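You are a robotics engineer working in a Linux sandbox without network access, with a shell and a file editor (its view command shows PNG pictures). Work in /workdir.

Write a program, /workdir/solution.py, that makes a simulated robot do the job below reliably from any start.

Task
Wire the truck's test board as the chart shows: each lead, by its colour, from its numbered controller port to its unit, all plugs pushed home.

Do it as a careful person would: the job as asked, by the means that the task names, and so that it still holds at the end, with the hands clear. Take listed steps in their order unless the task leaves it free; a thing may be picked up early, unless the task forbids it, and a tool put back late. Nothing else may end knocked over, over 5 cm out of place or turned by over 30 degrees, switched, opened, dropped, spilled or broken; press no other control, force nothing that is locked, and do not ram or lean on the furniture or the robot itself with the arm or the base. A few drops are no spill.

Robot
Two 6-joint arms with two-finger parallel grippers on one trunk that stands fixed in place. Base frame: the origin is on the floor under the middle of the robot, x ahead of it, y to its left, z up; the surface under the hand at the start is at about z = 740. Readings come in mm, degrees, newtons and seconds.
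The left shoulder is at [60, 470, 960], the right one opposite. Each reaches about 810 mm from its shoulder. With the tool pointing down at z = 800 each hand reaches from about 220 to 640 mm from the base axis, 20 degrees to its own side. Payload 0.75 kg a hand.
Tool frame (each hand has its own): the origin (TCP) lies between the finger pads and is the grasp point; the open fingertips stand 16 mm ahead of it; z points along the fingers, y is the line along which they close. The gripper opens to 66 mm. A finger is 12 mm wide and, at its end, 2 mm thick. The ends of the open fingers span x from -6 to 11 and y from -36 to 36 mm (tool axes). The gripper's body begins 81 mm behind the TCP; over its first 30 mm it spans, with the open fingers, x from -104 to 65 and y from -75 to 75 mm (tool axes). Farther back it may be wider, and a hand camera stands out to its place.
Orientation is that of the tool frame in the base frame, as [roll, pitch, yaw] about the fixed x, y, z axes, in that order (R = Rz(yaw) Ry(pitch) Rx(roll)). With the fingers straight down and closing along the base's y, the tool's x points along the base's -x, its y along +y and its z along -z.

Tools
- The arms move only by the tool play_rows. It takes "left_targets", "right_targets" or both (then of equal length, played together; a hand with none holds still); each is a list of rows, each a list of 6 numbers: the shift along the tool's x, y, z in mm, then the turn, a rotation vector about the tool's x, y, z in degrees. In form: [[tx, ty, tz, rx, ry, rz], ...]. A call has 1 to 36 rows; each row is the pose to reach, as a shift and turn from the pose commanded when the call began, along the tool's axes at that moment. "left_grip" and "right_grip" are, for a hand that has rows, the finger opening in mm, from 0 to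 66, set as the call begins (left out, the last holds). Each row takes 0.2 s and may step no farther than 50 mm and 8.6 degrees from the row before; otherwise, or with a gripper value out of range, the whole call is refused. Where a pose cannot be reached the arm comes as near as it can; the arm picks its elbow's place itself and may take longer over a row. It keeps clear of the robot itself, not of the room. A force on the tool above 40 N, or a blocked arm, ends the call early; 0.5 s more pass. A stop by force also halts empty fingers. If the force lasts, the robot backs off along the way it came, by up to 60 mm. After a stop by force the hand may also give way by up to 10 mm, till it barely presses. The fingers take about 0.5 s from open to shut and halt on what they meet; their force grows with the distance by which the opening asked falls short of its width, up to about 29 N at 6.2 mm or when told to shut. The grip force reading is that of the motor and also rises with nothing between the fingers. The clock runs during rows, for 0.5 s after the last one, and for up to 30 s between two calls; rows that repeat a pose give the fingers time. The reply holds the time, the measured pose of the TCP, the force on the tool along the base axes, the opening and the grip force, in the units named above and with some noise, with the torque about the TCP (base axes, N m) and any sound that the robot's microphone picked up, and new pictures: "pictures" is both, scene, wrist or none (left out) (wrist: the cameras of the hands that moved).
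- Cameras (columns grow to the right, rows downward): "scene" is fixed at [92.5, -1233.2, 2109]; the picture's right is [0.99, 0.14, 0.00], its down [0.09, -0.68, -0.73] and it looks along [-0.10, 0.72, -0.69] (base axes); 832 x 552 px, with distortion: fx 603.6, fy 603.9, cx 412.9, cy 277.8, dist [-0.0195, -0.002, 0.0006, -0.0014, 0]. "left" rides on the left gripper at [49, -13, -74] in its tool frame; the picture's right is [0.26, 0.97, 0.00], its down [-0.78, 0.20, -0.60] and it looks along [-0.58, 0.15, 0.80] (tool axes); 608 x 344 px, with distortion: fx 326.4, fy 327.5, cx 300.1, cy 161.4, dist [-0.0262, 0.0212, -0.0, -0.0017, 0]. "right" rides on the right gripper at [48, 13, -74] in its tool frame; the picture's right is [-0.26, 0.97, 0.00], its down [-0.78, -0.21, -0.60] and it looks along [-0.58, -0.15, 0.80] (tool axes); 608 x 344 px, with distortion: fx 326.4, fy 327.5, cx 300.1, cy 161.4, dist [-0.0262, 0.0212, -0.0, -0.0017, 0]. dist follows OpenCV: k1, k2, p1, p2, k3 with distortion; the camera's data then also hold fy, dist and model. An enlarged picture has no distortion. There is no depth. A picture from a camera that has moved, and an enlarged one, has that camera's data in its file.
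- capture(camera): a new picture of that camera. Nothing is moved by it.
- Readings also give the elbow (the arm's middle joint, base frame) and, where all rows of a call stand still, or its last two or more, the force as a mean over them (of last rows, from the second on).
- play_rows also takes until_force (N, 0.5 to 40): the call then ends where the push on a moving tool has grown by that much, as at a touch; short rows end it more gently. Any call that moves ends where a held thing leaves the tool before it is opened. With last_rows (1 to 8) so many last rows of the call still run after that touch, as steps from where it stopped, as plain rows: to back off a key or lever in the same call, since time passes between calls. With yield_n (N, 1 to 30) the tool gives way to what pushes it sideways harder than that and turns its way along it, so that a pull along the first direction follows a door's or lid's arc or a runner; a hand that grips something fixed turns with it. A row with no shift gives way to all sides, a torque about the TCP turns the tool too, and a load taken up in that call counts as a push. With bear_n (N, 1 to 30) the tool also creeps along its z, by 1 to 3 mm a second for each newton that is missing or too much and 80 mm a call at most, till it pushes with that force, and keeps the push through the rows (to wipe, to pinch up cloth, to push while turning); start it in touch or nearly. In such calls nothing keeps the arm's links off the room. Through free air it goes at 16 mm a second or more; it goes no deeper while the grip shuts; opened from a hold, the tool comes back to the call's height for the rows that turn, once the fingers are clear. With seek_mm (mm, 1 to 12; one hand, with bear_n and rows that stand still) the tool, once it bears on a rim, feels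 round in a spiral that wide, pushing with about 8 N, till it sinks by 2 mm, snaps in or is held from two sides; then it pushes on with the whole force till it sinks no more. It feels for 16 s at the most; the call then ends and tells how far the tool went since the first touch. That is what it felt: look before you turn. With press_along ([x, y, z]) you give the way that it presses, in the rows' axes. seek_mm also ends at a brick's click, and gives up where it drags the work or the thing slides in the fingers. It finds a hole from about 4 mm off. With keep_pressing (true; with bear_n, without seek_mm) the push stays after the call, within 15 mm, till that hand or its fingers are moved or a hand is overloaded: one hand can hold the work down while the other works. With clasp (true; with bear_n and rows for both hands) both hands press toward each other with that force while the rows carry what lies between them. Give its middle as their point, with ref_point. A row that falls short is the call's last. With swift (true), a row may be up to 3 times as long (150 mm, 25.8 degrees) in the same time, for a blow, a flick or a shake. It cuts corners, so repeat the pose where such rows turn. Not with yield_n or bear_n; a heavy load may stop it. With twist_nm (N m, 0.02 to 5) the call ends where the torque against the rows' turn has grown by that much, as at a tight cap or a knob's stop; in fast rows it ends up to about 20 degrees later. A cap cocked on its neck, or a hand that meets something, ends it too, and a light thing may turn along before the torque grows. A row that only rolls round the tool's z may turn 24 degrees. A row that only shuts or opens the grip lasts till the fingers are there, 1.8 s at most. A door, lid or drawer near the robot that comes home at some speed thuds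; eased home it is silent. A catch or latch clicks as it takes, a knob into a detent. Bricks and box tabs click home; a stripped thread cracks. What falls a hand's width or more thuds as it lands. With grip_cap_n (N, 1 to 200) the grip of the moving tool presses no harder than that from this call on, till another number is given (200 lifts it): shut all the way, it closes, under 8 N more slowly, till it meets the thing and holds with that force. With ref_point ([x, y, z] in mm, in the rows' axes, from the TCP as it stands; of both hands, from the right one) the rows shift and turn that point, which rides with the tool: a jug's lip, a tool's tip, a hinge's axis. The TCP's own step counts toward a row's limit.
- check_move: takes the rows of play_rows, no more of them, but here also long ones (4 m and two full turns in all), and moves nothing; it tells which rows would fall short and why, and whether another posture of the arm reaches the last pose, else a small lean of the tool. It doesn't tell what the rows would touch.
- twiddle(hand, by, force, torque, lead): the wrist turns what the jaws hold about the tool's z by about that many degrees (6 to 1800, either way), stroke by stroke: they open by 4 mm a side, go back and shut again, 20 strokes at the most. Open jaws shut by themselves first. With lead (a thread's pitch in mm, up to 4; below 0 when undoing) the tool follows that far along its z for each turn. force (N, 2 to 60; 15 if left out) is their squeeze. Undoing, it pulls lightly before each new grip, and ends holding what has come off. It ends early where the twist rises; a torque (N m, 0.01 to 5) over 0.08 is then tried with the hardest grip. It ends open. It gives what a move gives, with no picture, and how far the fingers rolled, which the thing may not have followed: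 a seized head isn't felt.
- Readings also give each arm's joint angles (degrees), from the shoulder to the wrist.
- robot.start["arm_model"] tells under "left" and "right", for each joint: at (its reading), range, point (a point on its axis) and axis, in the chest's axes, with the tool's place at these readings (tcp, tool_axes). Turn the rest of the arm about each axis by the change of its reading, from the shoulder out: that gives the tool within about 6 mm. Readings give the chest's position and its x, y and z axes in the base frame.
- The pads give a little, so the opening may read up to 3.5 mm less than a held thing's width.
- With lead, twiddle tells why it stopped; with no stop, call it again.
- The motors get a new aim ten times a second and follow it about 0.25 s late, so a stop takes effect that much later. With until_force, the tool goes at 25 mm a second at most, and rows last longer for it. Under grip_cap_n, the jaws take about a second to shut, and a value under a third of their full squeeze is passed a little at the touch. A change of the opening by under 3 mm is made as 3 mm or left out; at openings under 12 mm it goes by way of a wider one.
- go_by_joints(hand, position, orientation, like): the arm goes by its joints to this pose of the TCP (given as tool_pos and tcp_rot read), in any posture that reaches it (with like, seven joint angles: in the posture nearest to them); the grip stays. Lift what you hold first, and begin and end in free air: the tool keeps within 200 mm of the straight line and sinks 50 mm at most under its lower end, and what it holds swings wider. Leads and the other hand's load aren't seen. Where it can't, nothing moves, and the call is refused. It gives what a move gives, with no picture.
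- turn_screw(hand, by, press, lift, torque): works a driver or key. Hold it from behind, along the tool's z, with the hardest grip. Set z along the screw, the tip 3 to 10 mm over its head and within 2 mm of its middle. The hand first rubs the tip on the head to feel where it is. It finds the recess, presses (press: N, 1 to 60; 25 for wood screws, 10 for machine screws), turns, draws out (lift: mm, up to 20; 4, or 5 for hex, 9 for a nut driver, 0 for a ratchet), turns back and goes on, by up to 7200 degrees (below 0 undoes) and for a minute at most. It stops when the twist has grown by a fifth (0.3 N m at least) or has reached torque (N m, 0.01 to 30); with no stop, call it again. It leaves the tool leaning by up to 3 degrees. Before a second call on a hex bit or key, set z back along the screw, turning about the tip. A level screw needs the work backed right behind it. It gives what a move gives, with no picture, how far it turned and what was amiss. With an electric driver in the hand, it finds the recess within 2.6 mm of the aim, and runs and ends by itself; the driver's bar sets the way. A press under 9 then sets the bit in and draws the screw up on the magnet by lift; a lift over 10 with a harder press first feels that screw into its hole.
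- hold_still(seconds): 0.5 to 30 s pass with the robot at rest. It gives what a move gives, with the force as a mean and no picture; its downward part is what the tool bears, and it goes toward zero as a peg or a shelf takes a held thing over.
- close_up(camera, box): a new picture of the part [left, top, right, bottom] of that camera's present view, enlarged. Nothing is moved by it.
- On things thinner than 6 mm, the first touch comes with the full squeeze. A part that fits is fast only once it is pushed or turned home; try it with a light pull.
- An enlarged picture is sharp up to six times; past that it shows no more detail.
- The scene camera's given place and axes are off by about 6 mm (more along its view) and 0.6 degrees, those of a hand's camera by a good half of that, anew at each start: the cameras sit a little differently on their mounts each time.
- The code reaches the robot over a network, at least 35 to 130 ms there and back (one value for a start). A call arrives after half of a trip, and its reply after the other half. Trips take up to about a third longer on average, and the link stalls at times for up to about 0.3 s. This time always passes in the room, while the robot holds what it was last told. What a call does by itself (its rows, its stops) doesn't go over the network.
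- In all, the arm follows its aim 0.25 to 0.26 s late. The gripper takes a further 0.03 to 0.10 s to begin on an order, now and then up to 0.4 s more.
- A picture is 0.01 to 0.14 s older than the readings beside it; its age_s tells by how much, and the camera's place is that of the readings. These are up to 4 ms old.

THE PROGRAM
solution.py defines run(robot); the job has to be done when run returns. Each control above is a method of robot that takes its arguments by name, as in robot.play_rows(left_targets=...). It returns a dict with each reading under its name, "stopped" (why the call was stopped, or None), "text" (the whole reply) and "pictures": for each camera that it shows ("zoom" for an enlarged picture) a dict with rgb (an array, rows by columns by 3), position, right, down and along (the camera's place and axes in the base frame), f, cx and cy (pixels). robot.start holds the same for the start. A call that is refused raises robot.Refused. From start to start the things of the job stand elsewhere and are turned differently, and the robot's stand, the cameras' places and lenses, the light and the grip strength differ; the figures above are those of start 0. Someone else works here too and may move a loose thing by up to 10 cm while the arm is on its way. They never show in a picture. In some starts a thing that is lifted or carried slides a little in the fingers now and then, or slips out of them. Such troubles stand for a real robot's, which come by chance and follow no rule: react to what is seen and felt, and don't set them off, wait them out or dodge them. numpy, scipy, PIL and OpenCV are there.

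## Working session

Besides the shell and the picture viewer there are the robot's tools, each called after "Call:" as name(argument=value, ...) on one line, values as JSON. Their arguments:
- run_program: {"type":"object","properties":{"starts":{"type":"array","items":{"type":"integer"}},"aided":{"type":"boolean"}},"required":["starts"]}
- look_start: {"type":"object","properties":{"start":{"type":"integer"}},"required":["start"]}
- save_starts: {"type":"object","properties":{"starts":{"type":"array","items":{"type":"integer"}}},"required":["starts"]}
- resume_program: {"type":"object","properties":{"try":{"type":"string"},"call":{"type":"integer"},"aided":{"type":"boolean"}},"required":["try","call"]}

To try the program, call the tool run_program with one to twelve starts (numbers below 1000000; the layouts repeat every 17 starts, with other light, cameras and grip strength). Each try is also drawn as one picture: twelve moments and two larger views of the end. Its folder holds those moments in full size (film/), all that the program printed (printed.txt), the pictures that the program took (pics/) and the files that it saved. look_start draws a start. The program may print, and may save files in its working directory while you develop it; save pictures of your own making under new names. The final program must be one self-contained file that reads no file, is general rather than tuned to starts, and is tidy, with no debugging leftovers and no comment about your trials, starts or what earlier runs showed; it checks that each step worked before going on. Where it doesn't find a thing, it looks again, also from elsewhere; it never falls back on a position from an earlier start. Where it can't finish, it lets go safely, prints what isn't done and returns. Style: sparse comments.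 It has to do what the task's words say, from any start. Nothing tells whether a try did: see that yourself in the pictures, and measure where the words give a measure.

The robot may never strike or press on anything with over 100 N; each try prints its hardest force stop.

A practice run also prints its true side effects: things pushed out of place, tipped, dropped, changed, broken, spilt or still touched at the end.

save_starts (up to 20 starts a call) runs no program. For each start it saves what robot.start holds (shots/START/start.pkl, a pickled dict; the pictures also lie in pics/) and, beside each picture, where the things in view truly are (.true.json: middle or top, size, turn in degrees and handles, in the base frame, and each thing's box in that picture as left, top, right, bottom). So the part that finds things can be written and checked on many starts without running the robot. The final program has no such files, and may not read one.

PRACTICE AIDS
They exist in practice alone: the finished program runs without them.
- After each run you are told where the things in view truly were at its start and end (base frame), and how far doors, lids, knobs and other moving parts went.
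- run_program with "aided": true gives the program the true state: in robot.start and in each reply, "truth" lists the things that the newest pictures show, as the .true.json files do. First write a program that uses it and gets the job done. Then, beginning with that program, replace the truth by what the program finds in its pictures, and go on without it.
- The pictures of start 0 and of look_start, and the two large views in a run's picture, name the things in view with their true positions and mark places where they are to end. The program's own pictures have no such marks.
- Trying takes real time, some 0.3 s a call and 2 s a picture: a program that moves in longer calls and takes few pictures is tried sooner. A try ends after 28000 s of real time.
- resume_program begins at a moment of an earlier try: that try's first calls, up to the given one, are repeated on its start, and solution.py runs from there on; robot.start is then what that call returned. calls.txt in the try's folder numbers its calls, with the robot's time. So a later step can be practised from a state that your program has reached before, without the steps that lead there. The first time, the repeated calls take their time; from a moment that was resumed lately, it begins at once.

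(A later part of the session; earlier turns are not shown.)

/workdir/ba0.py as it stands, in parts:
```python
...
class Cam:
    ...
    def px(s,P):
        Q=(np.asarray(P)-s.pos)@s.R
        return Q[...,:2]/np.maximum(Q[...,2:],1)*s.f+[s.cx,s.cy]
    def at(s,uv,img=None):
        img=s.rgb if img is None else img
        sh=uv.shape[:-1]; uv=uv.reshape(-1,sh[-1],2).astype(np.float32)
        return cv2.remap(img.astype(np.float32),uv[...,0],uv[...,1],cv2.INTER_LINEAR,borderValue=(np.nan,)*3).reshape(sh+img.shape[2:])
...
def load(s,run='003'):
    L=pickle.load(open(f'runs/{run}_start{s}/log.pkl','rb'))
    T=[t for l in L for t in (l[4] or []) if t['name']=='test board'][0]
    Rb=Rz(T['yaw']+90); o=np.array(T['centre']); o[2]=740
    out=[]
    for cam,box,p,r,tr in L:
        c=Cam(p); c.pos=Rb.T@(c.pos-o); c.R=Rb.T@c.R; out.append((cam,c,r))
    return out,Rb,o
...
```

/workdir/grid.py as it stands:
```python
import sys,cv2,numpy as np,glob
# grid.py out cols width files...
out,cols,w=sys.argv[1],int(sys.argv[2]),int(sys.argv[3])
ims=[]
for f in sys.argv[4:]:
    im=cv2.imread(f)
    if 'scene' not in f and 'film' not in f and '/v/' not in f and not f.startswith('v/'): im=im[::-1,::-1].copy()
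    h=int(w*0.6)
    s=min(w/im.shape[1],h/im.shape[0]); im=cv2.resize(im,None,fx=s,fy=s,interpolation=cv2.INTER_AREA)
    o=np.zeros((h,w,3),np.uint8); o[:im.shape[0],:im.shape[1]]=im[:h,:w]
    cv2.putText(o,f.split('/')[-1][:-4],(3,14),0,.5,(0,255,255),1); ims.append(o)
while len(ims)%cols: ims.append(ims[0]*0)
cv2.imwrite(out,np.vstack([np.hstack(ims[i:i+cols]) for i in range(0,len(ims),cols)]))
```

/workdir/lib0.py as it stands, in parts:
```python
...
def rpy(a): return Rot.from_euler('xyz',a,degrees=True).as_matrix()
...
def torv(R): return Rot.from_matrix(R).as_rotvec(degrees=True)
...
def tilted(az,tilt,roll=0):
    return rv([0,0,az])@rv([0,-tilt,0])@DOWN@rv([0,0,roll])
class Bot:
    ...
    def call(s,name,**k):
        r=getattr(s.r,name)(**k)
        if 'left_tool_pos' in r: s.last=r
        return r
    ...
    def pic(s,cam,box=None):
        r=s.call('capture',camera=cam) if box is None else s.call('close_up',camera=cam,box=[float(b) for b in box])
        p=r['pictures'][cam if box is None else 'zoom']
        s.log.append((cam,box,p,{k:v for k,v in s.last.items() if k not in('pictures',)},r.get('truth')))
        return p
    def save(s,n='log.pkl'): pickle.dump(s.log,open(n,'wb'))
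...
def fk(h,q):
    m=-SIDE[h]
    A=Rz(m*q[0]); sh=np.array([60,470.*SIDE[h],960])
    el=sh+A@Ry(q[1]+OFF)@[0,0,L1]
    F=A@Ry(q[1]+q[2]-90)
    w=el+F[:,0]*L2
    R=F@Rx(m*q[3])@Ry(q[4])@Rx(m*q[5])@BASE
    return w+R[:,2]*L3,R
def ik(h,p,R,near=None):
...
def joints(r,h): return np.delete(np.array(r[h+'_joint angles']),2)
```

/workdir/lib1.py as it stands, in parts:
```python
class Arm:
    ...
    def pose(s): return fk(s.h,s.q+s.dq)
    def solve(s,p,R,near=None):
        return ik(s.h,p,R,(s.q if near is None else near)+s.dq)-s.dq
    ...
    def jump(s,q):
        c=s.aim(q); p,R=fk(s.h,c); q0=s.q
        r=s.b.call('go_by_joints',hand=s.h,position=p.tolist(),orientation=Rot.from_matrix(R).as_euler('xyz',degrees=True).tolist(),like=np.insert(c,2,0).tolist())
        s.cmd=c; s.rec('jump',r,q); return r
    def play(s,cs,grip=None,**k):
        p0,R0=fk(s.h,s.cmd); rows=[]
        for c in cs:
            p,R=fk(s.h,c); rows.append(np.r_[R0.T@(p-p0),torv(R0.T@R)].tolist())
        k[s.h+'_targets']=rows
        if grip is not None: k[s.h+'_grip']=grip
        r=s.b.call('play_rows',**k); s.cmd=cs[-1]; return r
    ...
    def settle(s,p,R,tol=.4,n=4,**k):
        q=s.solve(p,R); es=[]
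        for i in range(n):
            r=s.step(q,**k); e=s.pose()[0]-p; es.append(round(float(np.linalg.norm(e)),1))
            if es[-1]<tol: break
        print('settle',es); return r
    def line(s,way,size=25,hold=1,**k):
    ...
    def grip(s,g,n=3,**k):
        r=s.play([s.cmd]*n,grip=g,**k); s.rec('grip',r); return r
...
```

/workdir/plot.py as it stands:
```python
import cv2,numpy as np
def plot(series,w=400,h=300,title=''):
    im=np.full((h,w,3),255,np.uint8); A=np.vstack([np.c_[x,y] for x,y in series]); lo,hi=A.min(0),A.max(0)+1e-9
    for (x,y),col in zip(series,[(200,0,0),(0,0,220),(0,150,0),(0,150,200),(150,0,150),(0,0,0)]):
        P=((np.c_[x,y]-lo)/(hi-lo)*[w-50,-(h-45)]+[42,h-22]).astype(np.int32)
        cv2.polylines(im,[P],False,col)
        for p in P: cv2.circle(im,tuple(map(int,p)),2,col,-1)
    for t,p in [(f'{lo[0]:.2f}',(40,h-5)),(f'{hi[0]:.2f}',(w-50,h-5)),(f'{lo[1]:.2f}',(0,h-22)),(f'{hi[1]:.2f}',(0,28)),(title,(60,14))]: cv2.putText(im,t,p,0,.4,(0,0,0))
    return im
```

```bash
cd /workdir; python3 grid.py v/a.png 4 390 $(ls runs/009_start0/pics/*zoom.png | tail -n 11) ; ls runs/009_start0/pics/*.png | wc -l; python3 - <<'E'
from lib0 import *
L=pickle.load(open('runs/009_start0/log.pkl','rb'))
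for l in L: print(joints(l[3],'right'),l[3]['right_tcp_rot'],l[3]['right_moment'],l[3]['clock'])
print(L[-2][3]['text'][-700:])
E
```

```text
12
[  48.5   42.3  103.2 -121.1   38.9  149.8] [174.4, 62.7, -174.9] [-0.03, 0.11, 0.09] 29.2
[  48.5   42.6  103.1 -121.4   38.8  150.4] [173.7, 62.5, -175.7] [0.01, 0.15, 0.01] 30.4
[  48.5   43.2  102.6 -121.7   39.   150.8] [173.4, 62.6, -175.8] [0.0, 0.21, 0.02] 31.4
[  48.6   43.6  102.5 -122.    39.2  151.2] [173.4, 62.8, -175.9] [-0.08, 0.3, 0.02] 32.5
[  48.6   43.8  102.4 -122.1   39.5  151.4] [173.4, 62.9, -176.0] [-0.07, 0.23, -0.01] 33.6
[  48.7   44.2  102.3 -122.5   39.9  151.9] [173.4, 63.2, -176.0] [-0.13, 0.26, -0.02] 34.7
[  48.7   44.9  101.9 -123.2   40.8  152.7] [173.1, 63.9, -176.4] [-0.21, 0.19, -0.04] 35.8
[  48.7   45.5  101.6 -123.9   41.6  153.5] [172.6, 64.6, -176.9] [-0.28, 0.04, -0.08] 36.9
[  48.6   46.2  101.  -124.4   42.1  153.9] [172.6, 65.1, -177.1] [-0.28, 0.02, -0.09] 37.9
[  48.3   47.7  100.  -125.6   42.8  155. ] [172.3, 65.7, -177.3] [-0.32, 0.08, 0.0] 40.6
[  48.5   47.6  100.  -125.5   43.   154.7] [172.7, 65.9, -176.9] [-0.03, -0.13, -0.01] 42.6
17, 0.87]
left_moment: [-0.04, -0.05, 0.01]
left_finger_gap: 66.1
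left_grasp_force: 0.1
left_joint angles: [48.7, 37.0, 0.0, 79.5, 12.2, 35.5, -21.9]
left_elbow: [211.0, 298.9, 1163.8]
right_tool_pos: [520.1, -119.7, 783.2]
right_tcp_rot: [172.3, 65.7, -177.3]
right_ft_force: [-21.4, -17.3, 27.8]
right_mean force: [-17.57, -15.18, 25.01]
right_moment: [-0.32, 0.08, 0.0]
right_finger_gap: 10.8
right_grasp_force: 28.8
right_joint angles: [48.3, 47.7, 0.0, 100.0, -125.6, 42.8, 155.0]
right_elbow: [233.9, -274.0, 1118.0]
right joints allow a turn about the tool's z of: [20.0, -330.0]
chest position: [-0.6, -0.1, 959.9]
chest axes: [[1.0, 0.0, 0.0009], [0.0, 1.0, 0.0002], [-0.0009, -0.0002, 1.0]]
```

View /workdir/v/a.png

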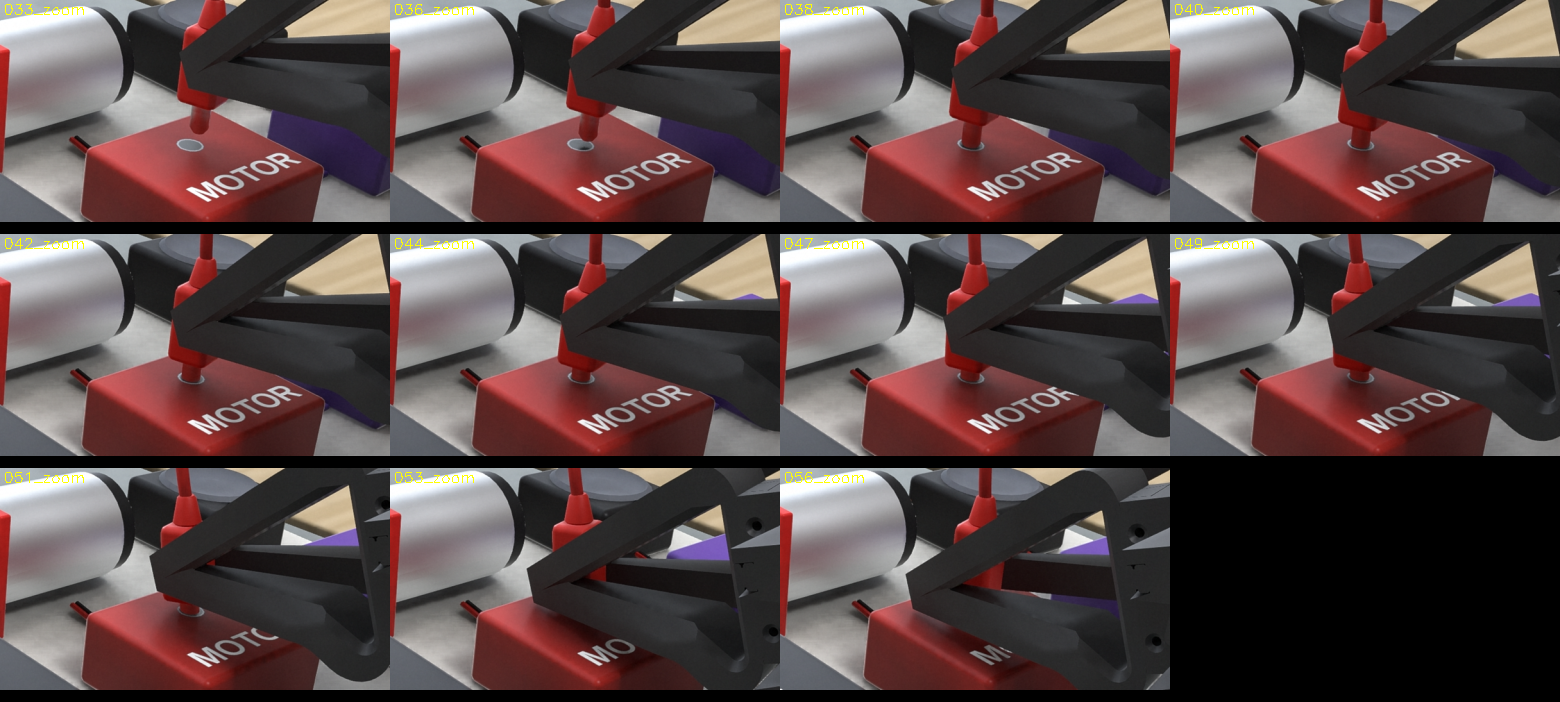

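```bash
cd /workdir; cat >> lib0.py <<'E'
def jac(h,q):
    p,R=fk(h,q); J=[]
    for j in range(6):
        d=np.array(q,float); d[j]+=.01; p1,R1=fk(h,d); J.append(np.r_[(p1-p)/1000/np.radians(.01),torv(R1@R.T)/.01])
    return np.array(J).T
E
cat > t.py <<'E'
from lib0 import *
L=pickle.load(open('runs/009_start0/log.pkl','rb'))
T=pickle.load(open('runs/009_start0/trace.pkl','rb'))
dq=np.array([-0.76,-0.05,-0.24,0.09,1.76,-2.72])
p,R=fk('right',T[0][4]+dq)
for i in range(1,9):
    r=L[i][3]; q=ik('right',r['right_tool_pos'],rpy(r['right_tcp_rot']),joints(r,'right'))
    c=ik('right',p-[0,0,3*i if i<6 else 15+(i-5)*8],R,q)-dq-np.array([0,.25,.7,0,0,0])
    tau=jac('right',q).T@np.r_[r['right_ft_force'],r['right_moment']]
    print(q-c,tau,tau/(q-c))
print(jac('right',q).T@[0,0,20,0,0,0])
E
python3 t.py
```

```text
[ 0.02  0.01  1.06  0.23 -0.09  0.16] [-0.19 -0.71  0.76  0.26  0.22  0.03] [-11.92 -52.71   0.71   1.11  -2.37   0.19]
[-0.02  0.2   0.68 -0.02 -0.22  0.26] [-0.64 -1.7   0.17  0.2   0.54  0.03] [ 25.88  -8.28   0.25 -11.88  -2.43   0.11]
[ 0.04  0.11  0.69  0.1  -0.02  0.18] [ 0.6  -2.31  1.23  0.3   0.5  -0.03] [ 15.42 -20.96   1.79   3.01 -25.25  -0.15]
[ 0.11 -0.18  0.75  0.43  0.03 -0.13] [-0.13 -2.84  0.86  0.32  0.87 -0.02] [-1.23 16.2   1.15  0.75 28.86  0.12]
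[ 0.16 -0.22  0.8   0.25  0.32 -0.  ] [-0.2  -2.98  1.98  0.59  1.03 -0.06] [-1.26 13.87  2.49  2.34  3.26 20.11]
[ 0.15 -0.8   0.79  0.34  0.65 -0.3 ] [ 0.29 -6.09  1.86  0.54  2.03 -0.13] [1.94 7.64 2.35 1.56 3.11 0.44]
[ 0.09 -1.47  0.91  0.21  0.94 -0.41] [-0.02 -8.11  2.08  0.65  2.97 -0.21] [-0.24  5.51  2.28  3.06  3.17  0.51]
[ 0.04 -1.98  0.8   0.61  1.1  -1.04] [-0.48 -9.65  1.02  0.51  3.55 -0.21] [-11.76   4.88   1.27   0.84   3.22   0.2 ]
[  0.   -11.29  -6.13  -1.2    3.16   0.  ]
```

```bash
cd /workdir; cat lib0.py lib1.py > solution.py; cat >> solution.py <<'E'
def run(robot):
    b=Bot(robot); b.trace=[]
    A=Arm(b,'right',[-0.76,-0.05,-0.24,0.09,1.76,-2.72])
    A.cmd=np.array([47.80658021303601, 41.64701356320616, 101.65809325254017, -121.30414970726441, 37.90430567829039, 148.8650581492241])
    K=np.array([2,3.7,3.7,2,2.5,.4])
    def show(tag,r,pic=True):
        b.pic('left',[234,130,364,203]); T=[t for t in b.log[-1][4] if t['name']=='red plug' and t['centre'][2]>760]
        tau=jac('right',A.q).T@np.r_[r['right_ft_force'],r['right_moment']]
        print(tag,A.pose()[0],r.get('right_mean force'),[(t['centre'],t['tilt']) for t in T],'e',A.q-A.cmd,'tau',tau,r['text'].split('chest axes')[1].split('\n',1)[1:])
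    try:
        p,R=A.pose()
        p=p+[-4,1,-4]
        r=A.settle(p,R,n=1,tol=.7); show('hover',r)
        lag=np.array([0,.25,.7,0,0,0])
        for dz,F in [(4,0),(8,2),(10,5),(11,8),(12,11),(13,14),(14,17),(14,20),(14,23),(14,26),(14,10)]:
            q=A.solve(p-[0,0,dz],R); c=q-lag-jac('right',q).T@[0,0,F,0,0,0]/K; r=A.play([(A.cmd+c)/2,c,c,c]); show(f'{dz} {F}',r)
        r=b.call('play_rows',right_targets=[[0]*6]*3,right_grip=22); show('open',r)
    finally:
        b.save(); pickle.dump(b.trace,open('trace.pkl','wb'))
E
```

```text
(no output)
```

Call:
resume_program(try="008_start0", call=24, aided=true)

```text
start 0: the program ran to its end; ended at 45 s after 26 calls; force stops 0; side effects: tw board is still touched; picture: runs/010_start0/film.png
truly, at the start (base frame, mm): orange lead middle [363.0, 22.0, 743.0]; orange plug middle [376.0, 194.0, 746.0], turned -84.0 degrees; orange plug middle [351.0, -150.0, 746.0], turned -107.0 degrees; yellow lead middle [277.0, 9.0, 743.0]; yellow plug middle [273.0, 182.0, 746.0], turned -79.0 degrees; yellow plug middle [279.0, -163.0, 746.0], turned -108.0 degrees; red lead middle [428.0, 51.0, 743.0]; red plug middle [444.0, 224.0, 746.0], turned -70.0 degrees; red plug middle [411.0, -120.0, 746.0], turned -125.0 degrees; blue lead middle [378.0, -67.0, 743.0]; blue plug middle [408.0, 103.0, 746.0], turned -67.0 degrees; blue plug middle [338.0, -234.0, 746.0], turned -127.0 degrees; test board middle [572.0, -1.0, 768.0], turned -95.0 degrees; printed battery cover middle [430.0, 360.0, 749.0], turned -85.0 degrees
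truly, at the end (base frame, mm): orange lead middle [363.0, 22.0, 743.0]; orange plug middle [376.0, 194.0, 746.0], turned -84.0 degrees; orange plug middle [351.0, -150.0, 746.0], turned -107.0 degrees; yellow lead middle [277.0, 9.0, 743.0]; yellow plug middle [273.0, 182.0, 746.0], turned -79.0 degrees; yellow plug middle [279.0, -163.0, 746.0], turned -108.0 degrees; red lead middle [525.0, -12.0, 794.0]; red plug middle [462.0, 132.0, 746.0], turned -11.0 degrees; red plug middle [533.0, -128.0, 784.0], turned -171.0 degrees; blue lead middle [378.0, -67.0, 743.0]; blue plug middle [408.0, 103.0, 746.0], turned -67.0 degrees; blue plug middle [338.0, -234.0, 746.0], turned -127.0 degrees; test board middle [572.0, -1.0, 768.0], turned -95.0 degrees; wiring chart middle [832.0, 9.0, 873.0], turned -84.0 degrees; printed battery cover middle [430.0, 360.0, 749.0], turned -85.0 degrees; leaf spring middle [630.0, -474.0, 767.0], turned -90.0 degrees
settle [0.8]
hover [ 520.22 -128.61  810.29] None [([534.0, -127.0, 798.0], 2)] e [-0.15  0.39 -0.38  0.71 -0.26 -0.58] tau [ 0.35 -1.51 -1.1  -0.24  0.19  0.03] []
4 0 [ 520.22 -129.01  807.78] [-2.85, -2.99, 2.61] [([534.0, -128.0, 796.0], 2)] e [ 0.02  0.1   0.43  1.08 -0.18 -0.95] tau [-0.41 -0.84  0.58  0.21  0.5   0.01] []
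8 2 [ 519.53 -128.79  802.84] [-4.52, -3.22, 5.53] [([534.0, -128.0, 791.0], 4)] e [ 0.11 -0.02  0.39  0.52  0.3  -0.14] tau [ 0.06 -2.24  0.29  0.1   0.61 -0.08] []
10 5 [ 519.55 -128.92  801.16] [-3.28, -2.52, 8.43] [([534.0, -128.0, 790.0], 4)] e [-0.   -0.6   0.33 -0.13  0.32  0.1 ] tau [-0.31 -4.13 -1.28 -0.23  1.26 -0.05] []
11 8 [ 519.35 -128.6   799.57] [-5.09, -4.44, 14.57] [([533.0, -128.0, 788.0], 4)] e [ 0.08 -0.91  0.01 -0.19  0.67 -0.09] tau [ 0.25 -7.44 -2.41 -0.46  2.04 -0.04] []
12 11 [ 519.38 -128.54  795.79] [-1.29, -1.2, 13.44] [([533.0, -128.0, 785.0], 4)] e [ 0.   -1.   -0.32 -0.77  0.8   0.19] tau [ 0.13 -7.78 -3.8  -0.75  2.24 -0.04] ['heard: snap']
13 14 [ 519.39 -128.32  795.6 ] [-1.49, -1.5, 17.18] [([533.0, -128.0, 785.0], 4)] e [-0.03 -1.6  -0.5  -0.97  0.84 -0.1 ] tau [-0.17 -9.62 -4.68 -0.88  2.82 -0.05] []
14 17 [ 519.29 -128.23  795.49] [0.3, -1.47, 19.69] [([533.0, -128.0, 785.0], 4)] e [ 0.03 -2.17 -0.76 -0.72  1.03 -0.4 ] tau [ -0.64 -10.65  -5.6   -1.14   3.28  -0.09] []
14 20 [ 519.29 -128.23  795.39] [-0.31, -2.03, 23.17] [([533.0, -128.0, 785.0], 4)] e [ 0.02 -2.61 -1.01 -0.85  1.22 -0.32] tau [ -0.86 -13.01  -6.99  -1.4    3.88  -0.11] []
14 23 [ 519.18 -128.33  795.39] [1.81, 0.89, 25.56] [([533.0, -128.0, 785.0], 3)] e [ 0.03 -3.08 -1.23 -0.93  1.41 -0.36] tau [  0.44 -15.7   -9.59  -2.06   4.34  -0.05] []
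14 26 [ 518.98 -128.33  795.09] [1.34, 0.9, 27.74] [([533.0, -128.0, 784.0], 2)] e [ 0.07 -3.48 -1.49 -0.94  1.68 -0.19] tau [ -0.51 -15.72  -8.96  -1.74   4.55  -0.04] []
14 10 [ 519.07 -128.58  795.47] [-3.88, -2.23, 15.69] [([533.0, -128.0, 784.0], 2)] e [ 0.11 -1.13 -0.26  0.13  0.65 -0.81] tau [ 0.6  -8.29 -3.24 -0.7   2.46 -0.01] []
open [ 517.64 -127.85  790.48] [-0.74, 0.07, 9.88] [([533.0, -128.0, 784.0], 2)] e [ 0.14 -0.58 -0.23 -0.65  0.53 -0.09] tau [-0.16 -5.38 -3.28 -0.68  1.52 -0.08] []
```

```bash
cd /workdir; cat > t.py <<'E'
from ba0 import *
acc={}
for h in ['left','right']:
    G=[]
    for s in range(17):
        d=pickle.load(open(f'shots/{s}/start.pkl','rb')); p=d['pictures'][h]; c=Cam(p)
        R=rpy(d[h+'_tcp_rot']); 
        if s<4: print(h,s,R.T@(c.pos-d[h+'_tool_pos']),(R.T@c.R).T.round(4).tolist(),p['cx'],p['cy'],p['dist'])
        g=np.sqrt(cv2.GaussianBlur(c.rgb,(0,0),.8).astype(np.float32))
        G.append(np.hypot(cv2.Sobel(g,-1,1,0),cv2.Sobel(g,-1,0,1)).max(2))
    acc[h]=np.clip(np.mean(np.minimum(G,6),0)*70,0,255).astype(np.uint8)
cv2.imwrite('v/a.png',np.hstack([acc['left'],acc['right']]))
E
python3 t.py
```

```text
left 0 [ 49.   -12.87 -72.27] [[0.2569, 0.9664, 0.0001], [-0.7754, 0.2062, -0.5969], [-0.5768, 0.1533, 0.8023]] 300.1 161.4 [-0.03  0.02 -0.   -0.    0.  ]
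left 1 [ 48.31 -12.76 -72.98] [[0.2542, 0.9672, -0.0016], [-0.7766, 0.2031, -0.5963], [-0.5764, 0.1528, 0.8028]] 300.1 161.4 [-0.03  0.02 -0.   -0.    0.  ]
left 2 [ 48.41 -13.44 -72.61] [[0.2544, 0.9671, -0.0], [-0.7765, 0.2042, -0.5961], [-0.5765, 0.1517, 0.8029]] 300.1 161.4 [-0.03  0.02 -0.   -0.    0.  ]
left 3 [ 48.68 -13.12 -72.8 ] [[0.2565, 0.9665, 0.0033], [-0.7766, 0.2081, -0.5946], [-0.5754, 0.15, 0.804]] 300.1 161.4 [-0.03  0.02 -0.   -0.    0.  ]
right 0 [ 48.39  13.74 -73.99] [[-0.2554, 0.9668, 0.0003], [-0.7758, -0.2047, -0.5968], [-0.577, -0.1527, 0.8024]] 300.1 161.4 [-0.03  0.02 -0.   -0.    0.  ]
right 1 [ 48.67  12.5  -73.9 ] [[-0.2565, 0.9666, -0.0003], [-0.7758, -0.2061, -0.5964], [-0.5765, -0.1527, 0.8027]] 300.1 161.4 [-0.03  0.02 -0.   -0.    0.  ]
right 2 [ 48.86  12.98 -73.91] [[-0.2566, 0.9665, -0.0003], [-0.7757, -0.2061, -0.5965], [-0.5766, -0.1528, 0.8026]] 300.1 161.4 [-0.03  0.02 -0.   -0.    0.  ]
right 3 [ 49.26  12.91 -73.88] [[-0.2556, 0.9668, 0.0025], [-0.7763, -0.2037, -0.5966], [-0.5762, -0.1544, 0.8026]] 300.1 161.4 [-0.03  0.02 -0.   -0.    0.  ]
```

View /workdir/v/a.png

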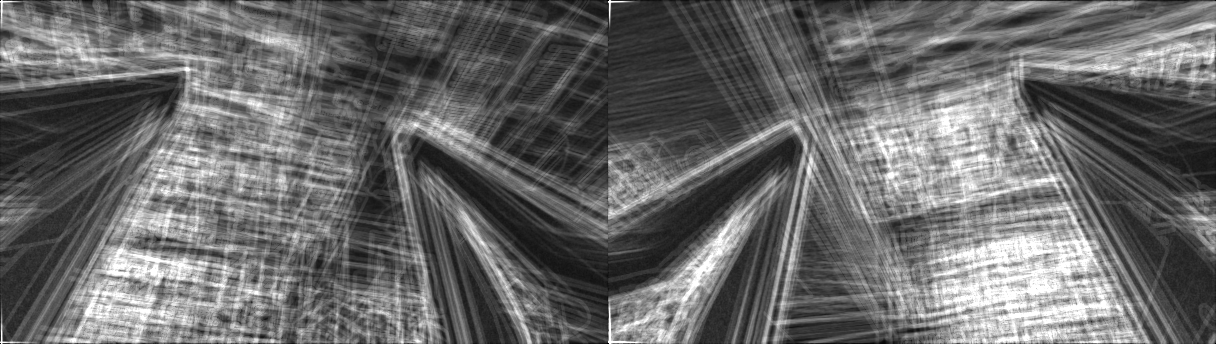

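```bash
cd /workdir; cat lib0.py lib1.py > solution.py; cat >> solution.py <<'E'
def run(robot):
    b=Bot(robot); b.trace=[]
    A=Arm(b,'right'); B=Arm(b,'left')
    try:
        for a,s in [(A,-1),(B,1)]:
            a.jump(a.solve([330,s*250,1030],tilted(0,20)))
            a.line([(np.array([450,s*250,1080.]),tilted(s*5,70))])
            for g in [66,45,28,12,0]:
                a.grip(g,4); b.pic(a.h)
        B.grip(66); A.grip(22)
        B.line([(np.array([380,230,1000.]),tilted(-90,45))])
        A.line([(np.array([400,-150,900.]),tilted(0,0))])
        b.pic('left'); b.pic('left',[200,100,420,300])
        A.line([(np.array([400,-150,900.]),tilted(90,0))])
        b.pic('left'); b.pic('left',[200,100,420,300])
    finally:
        b.save(); pickle.dump(b.trace,open('trace.pkl','wb'))
E
```

```text
(no output)
```

Call:
run_program(starts=[2], aided=true)

```text
start 2: the program ran to its end; ended at 44 s after 33 calls; force stops 0; side effects: none; picture: runs/011_start2/film.png
truly, at the start (base frame, mm): orange lead middle [356.0, 6.0, 743.0]; orange plug middle [344.0, 178.0, 746.0], turned -77.0 degrees; orange plug middle [370.0, -166.0, 746.0], turned -106.0 degrees; yellow lead middle [277.0, -58.0, 743.0]; yellow plug middle [255.0, 113.0, 746.0], turned -73.0 degrees; yellow plug middle [297.0, -230.0, 746.0], turned -102.0 degrees; red lead middle [374.0, 64.0, 743.0]; red plug middle [370.0, 237.0, 746.0], turned -35.0 degrees; red plug middle [378.0, -109.0, 746.0], turned -131.0 degrees; blue lead middle [339.0, -66.0, 743.0]; blue plug middle [341.0, 107.0, 746.0], turned -71.0 degrees; blue plug middle [334.0, -239.0, 746.0], turned -109.0 degrees; test board middle [494.0, 34.0, 768.0], turned -91.0 degrees; printed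 battery cover middle [380.0, 360.0, 749.0], turned -85.0 degrees; spares box right front ear middle [325.0, 437.0, 741.0], turned to -0.0 degrees (shut 90.0, open 0.0); spares box right side middle [414.0, 437.0, 741.0], turned to -0.0 degrees (shut 90.0, open 0.0)
truly, at the end (base frame, mm): orange lead middle [356.0, 6.0, 743.0]; orange plug middle [370.0, -166.0, 746.0], turned -106.0 degrees; yellow lead middle [277.0, -58.0, 743.0]; yellow plug middle [297.0, -230.0, 746.0], turned -102.0 degrees; red lead middle [374.0, 64.0, 743.0]; red plug middle [370.0, 237.0, 746.0], turned -35.0 degrees; red plug middle [378.0, -109.0, 746.0], turned -131.0 degrees; blue lead middle [339.0, -66.0, 743.0]; blue plug middle [341.0, 107.0, 746.0], turned -71.0 degrees; blue plug middle [334.0, -239.0, 746.0], turned -109.0 degrees; test board middle [494.0, 34.0, 768.0], turned -91.0 degrees; printed battery cover middle [380.0, 360.0, 749.0], turned -85.0 degrees; spares box right side middle [414.0, 437.0, 741.0], turned to -0.0 degrees (shut 90.0, open 0.0); spares box right front ear middle [325.0, 437.0, 741.0], turned to -0.0 degrees (shut 90.0, open 0.0); spares box right back ear middle [502.0, 437.0, 741.0], turned to 0.0 degrees (shut 90.0, open 0.0); leaf spring middle [580.0, -474.0, 767.0], turned -90.0 degrees
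truly, parts that move: spares box right front ear turns from 90 (shut) to 0 (open) degrees: -0 at the start, -0 to -0 on the way, -0 at the end; spares box right side turns from 90 (shut) to 0 (open) degrees: -0 at the start, -0 to -0 on the way, -0 at the end; spares box right back ear turns from 90 (shut) to 0 (open) degrees: 0 at the start, 0 to 0 on the way, 0 at the end
line [-1.   0.1  0.9] [ 49.43  -4.93 117.3  -81.71  50.43 103.19] [-0.2, 0.0, 3.1] None
line [-0.5  0.1  0.5] [ 49.34  -4.87 117.38 -81.99  50.32 103.63] [0.4, -0.8, 2.4] None
line [-1.   1.5  0.4] [ 17.02  -0.38 113.65  49.88  61.87 -96.04] [-5.2, 0.9, -1.3] None
line [-0.3  0.6  0.5] [43.28 26.17 83.87  0.15 70.11 43.33] [-6.0, -3.7, -0.8] None
line [ 1.3 -1.5 -2.9] [ 43.14  26.25  84.42  -0.3   69.32 -46.75] [1.0, 0.6, 1.2] None
```

```bash
cd /workdir; cat > t.py <<'E'
from ba0 import *
L=pickle.load(open('runs/011_start2/log.pkl','rb'))
ims=[]
for k in [0,2,4]:
    im=(255*(Cam(L[k][2]).rgb[...,::-1]/255)**.6).astype(np.uint8).copy()
    for x in range(0,608,50): cv2.line(im,(x,0),(x,6),(0,0,255)); cv2.putText(im,str(x),(x,16),0,.35,(0,0,255))
    for y in range(50,344,50): cv2.line(im,(0,y),(6,y),(0,0,255)); cv2.putText(im,str(y),(8,y),0,.35,(0,0,255))
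    ims.append(im)
outs=[]
for k in [10,12]:
    c=Cam(L[k][2]); r=L[k][3]; p=np.array(r['right_tool_pos']); R=rpy(r['right_tcp_rot'])
    kk=1.9; U,V=np.meshgrid(np.arange(-160*kk,160*kk)/kk,np.arange(-230*kk,42*kk)/kk)
    P=p+(U[...,None]*R[:,0 if k==10 else 1]+V[...,None]*R[:,2])
    im=np.nan_to_num(c.at(c.px(P)))[...,::-1]; im=(255*(im/255)**.6).astype(np.uint8).copy()
    for x in range(-140,150,20): cv2.line(im,(int((x+160)*kk),0),(int((x+160)*kk),6),(0,0,255)); cv2.putText(im,str(x),(int((x+160)*kk)-10,16),0,.35,(0,0,255))
    for y in range(-200,41,20): cv2.line(im,(0,int((y+230)*kk)),(6,int((y+230)*kk)),(0,0,255)); cv2.putText(im,str(y),(8,int((y+230)*kk)+3),0,.35,(0,0,255))
    outs.append(im[:516,:608])
cv2.imwrite('v/a.png',np.hstack([np.vstack(ims),np.vstack(outs)]))
E
python3 t.py
```

```text
(no output)
```

View /workdir/v/a.png

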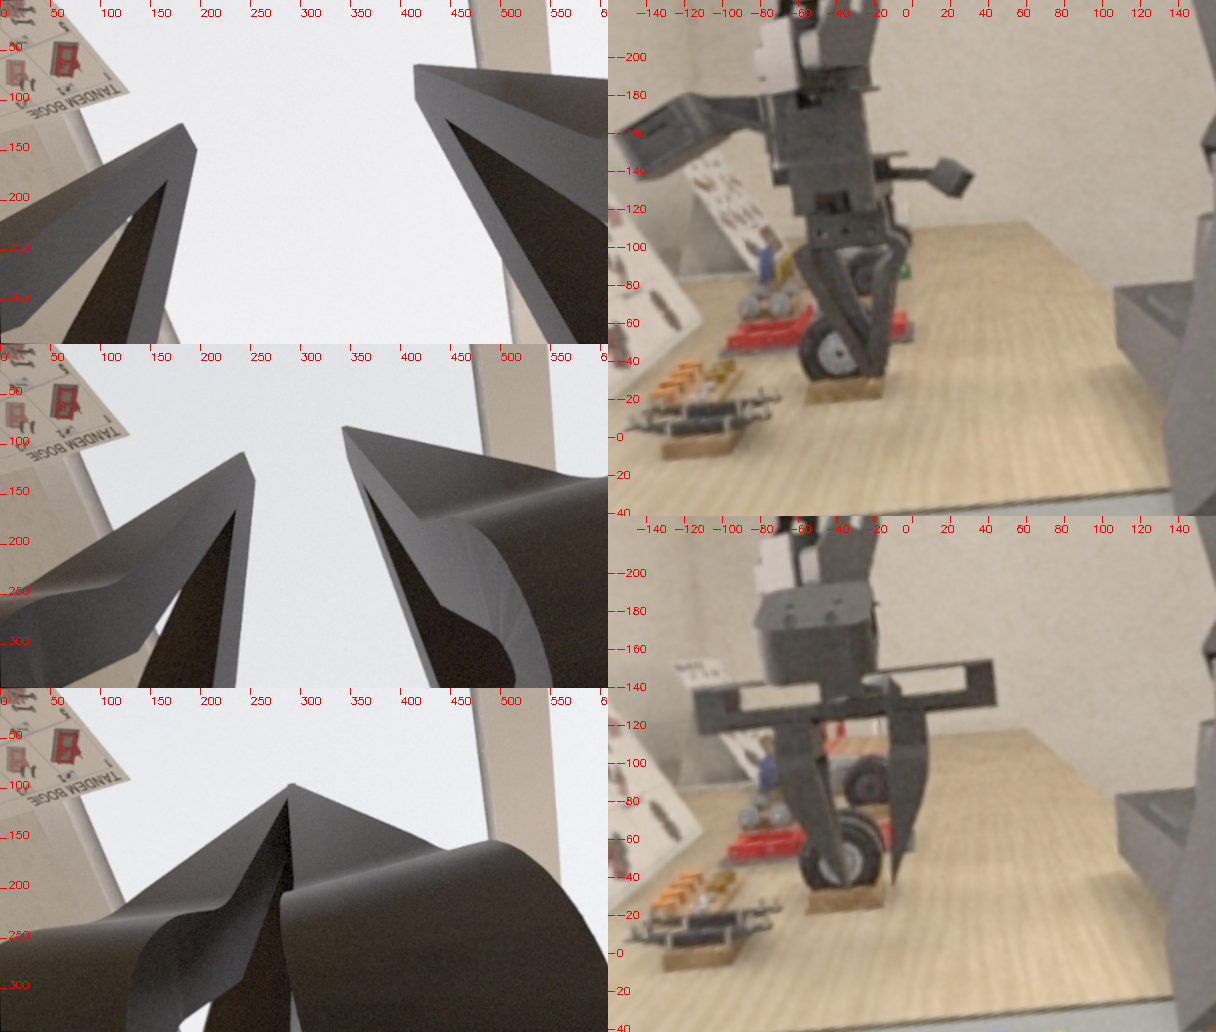

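```bash
cd /workdir; cat > t.py <<'E'
from ba0 import *
from plot import plot
import collections
D=collections.defaultdict(list); pts=[]
for s in range(17):
    for h in ['left','right']:
        im=cv2.imread(f'shots/{s}/pics/000_{h}.png')[...,::-1]
        hsv=cv2.cvtColor(cv2.GaussianBlur(im,(0,0),.7).astype(np.float32)/255,cv2.COLOR_RGB2HSV)
        for t in json.load(open(f'shots/{s}/pics/000_{h}.true.json'))['things']:
            if 'plug' in t['name'] and 'box' in t:
                l,tp,r,b=t['box']; P=hsv[tp:b,l:r].reshape(-1,3)
                if len(P)<150: continue
                P=P[P[:,1]>np.percentile(P[:,1],80)]
                if P[:,1].mean()<.4: continue
                D[t['name']].append([(np.median((P[:,0]+40)%360)-40),np.median(P[:,1]),np.median(P[:,2])])
        P=hsv[::3,::3].reshape(-1,3); pts.append(P[P[:,2]>.15])
for k,v in D.items(): print(k,len(v),np.percentile(v,[0,10,50,90,100],axis=0).T.round(2).tolist())
P=np.vstack(pts); H,_,_=np.histogram2d(P[:,1],(P[:,0]+40)%360,bins=[100,360],range=[[0,1],[0,360]])
im=cv2.applyColorMap(np.clip(np.log1p(H)*35,0,255).astype(np.uint8)[::-1],cv2.COLORMAP_JET); im=cv2.resize(im,None,fx=3,fy=3,interpolation=0)
for x in range(-40,320,20): cv2.putText(im,str(x),((x+40)*3,12),0,.4,(255,255,255)); cv2.line(im,((x+40)*3,0),((x+40)*3,20),(255,255,255))
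for y in range(1,10): cv2.putText(im,str(y/10),(1050,300-y*30+4),0,.4,(255,255,255))
cv2.imwrite('v/a.png',im)
E
python3 t.py
```

```text
orange plug 16 [[25.71, 26.27, 27.83, 31.58, 270.48], [0.45, 0.59, 0.83, 0.88, 0.9], [0.37, 0.59, 0.87, 0.97, 0.98]]
yellow plug 6 [[49.25, 49.98, 51.18, 51.9, 52.07], [0.62, 0.67, 0.77, 0.85, 0.85], [0.91, 0.92, 0.94, 0.98, 0.99]]
red plug 26 [[1.26, 1.47, 2.4, 3.03, 259.66], [0.49, 0.75, 0.78, 0.81, 0.83], [0.45, 0.59, 0.73, 0.91, 0.98]]
blue plug 26 [[21.68, 216.4, 218.43, 219.34, 220.52], [0.63, 0.7, 0.73, 0.76, 0.79], [0.37, 0.68, 0.81, 0.94, 0.98]]
```

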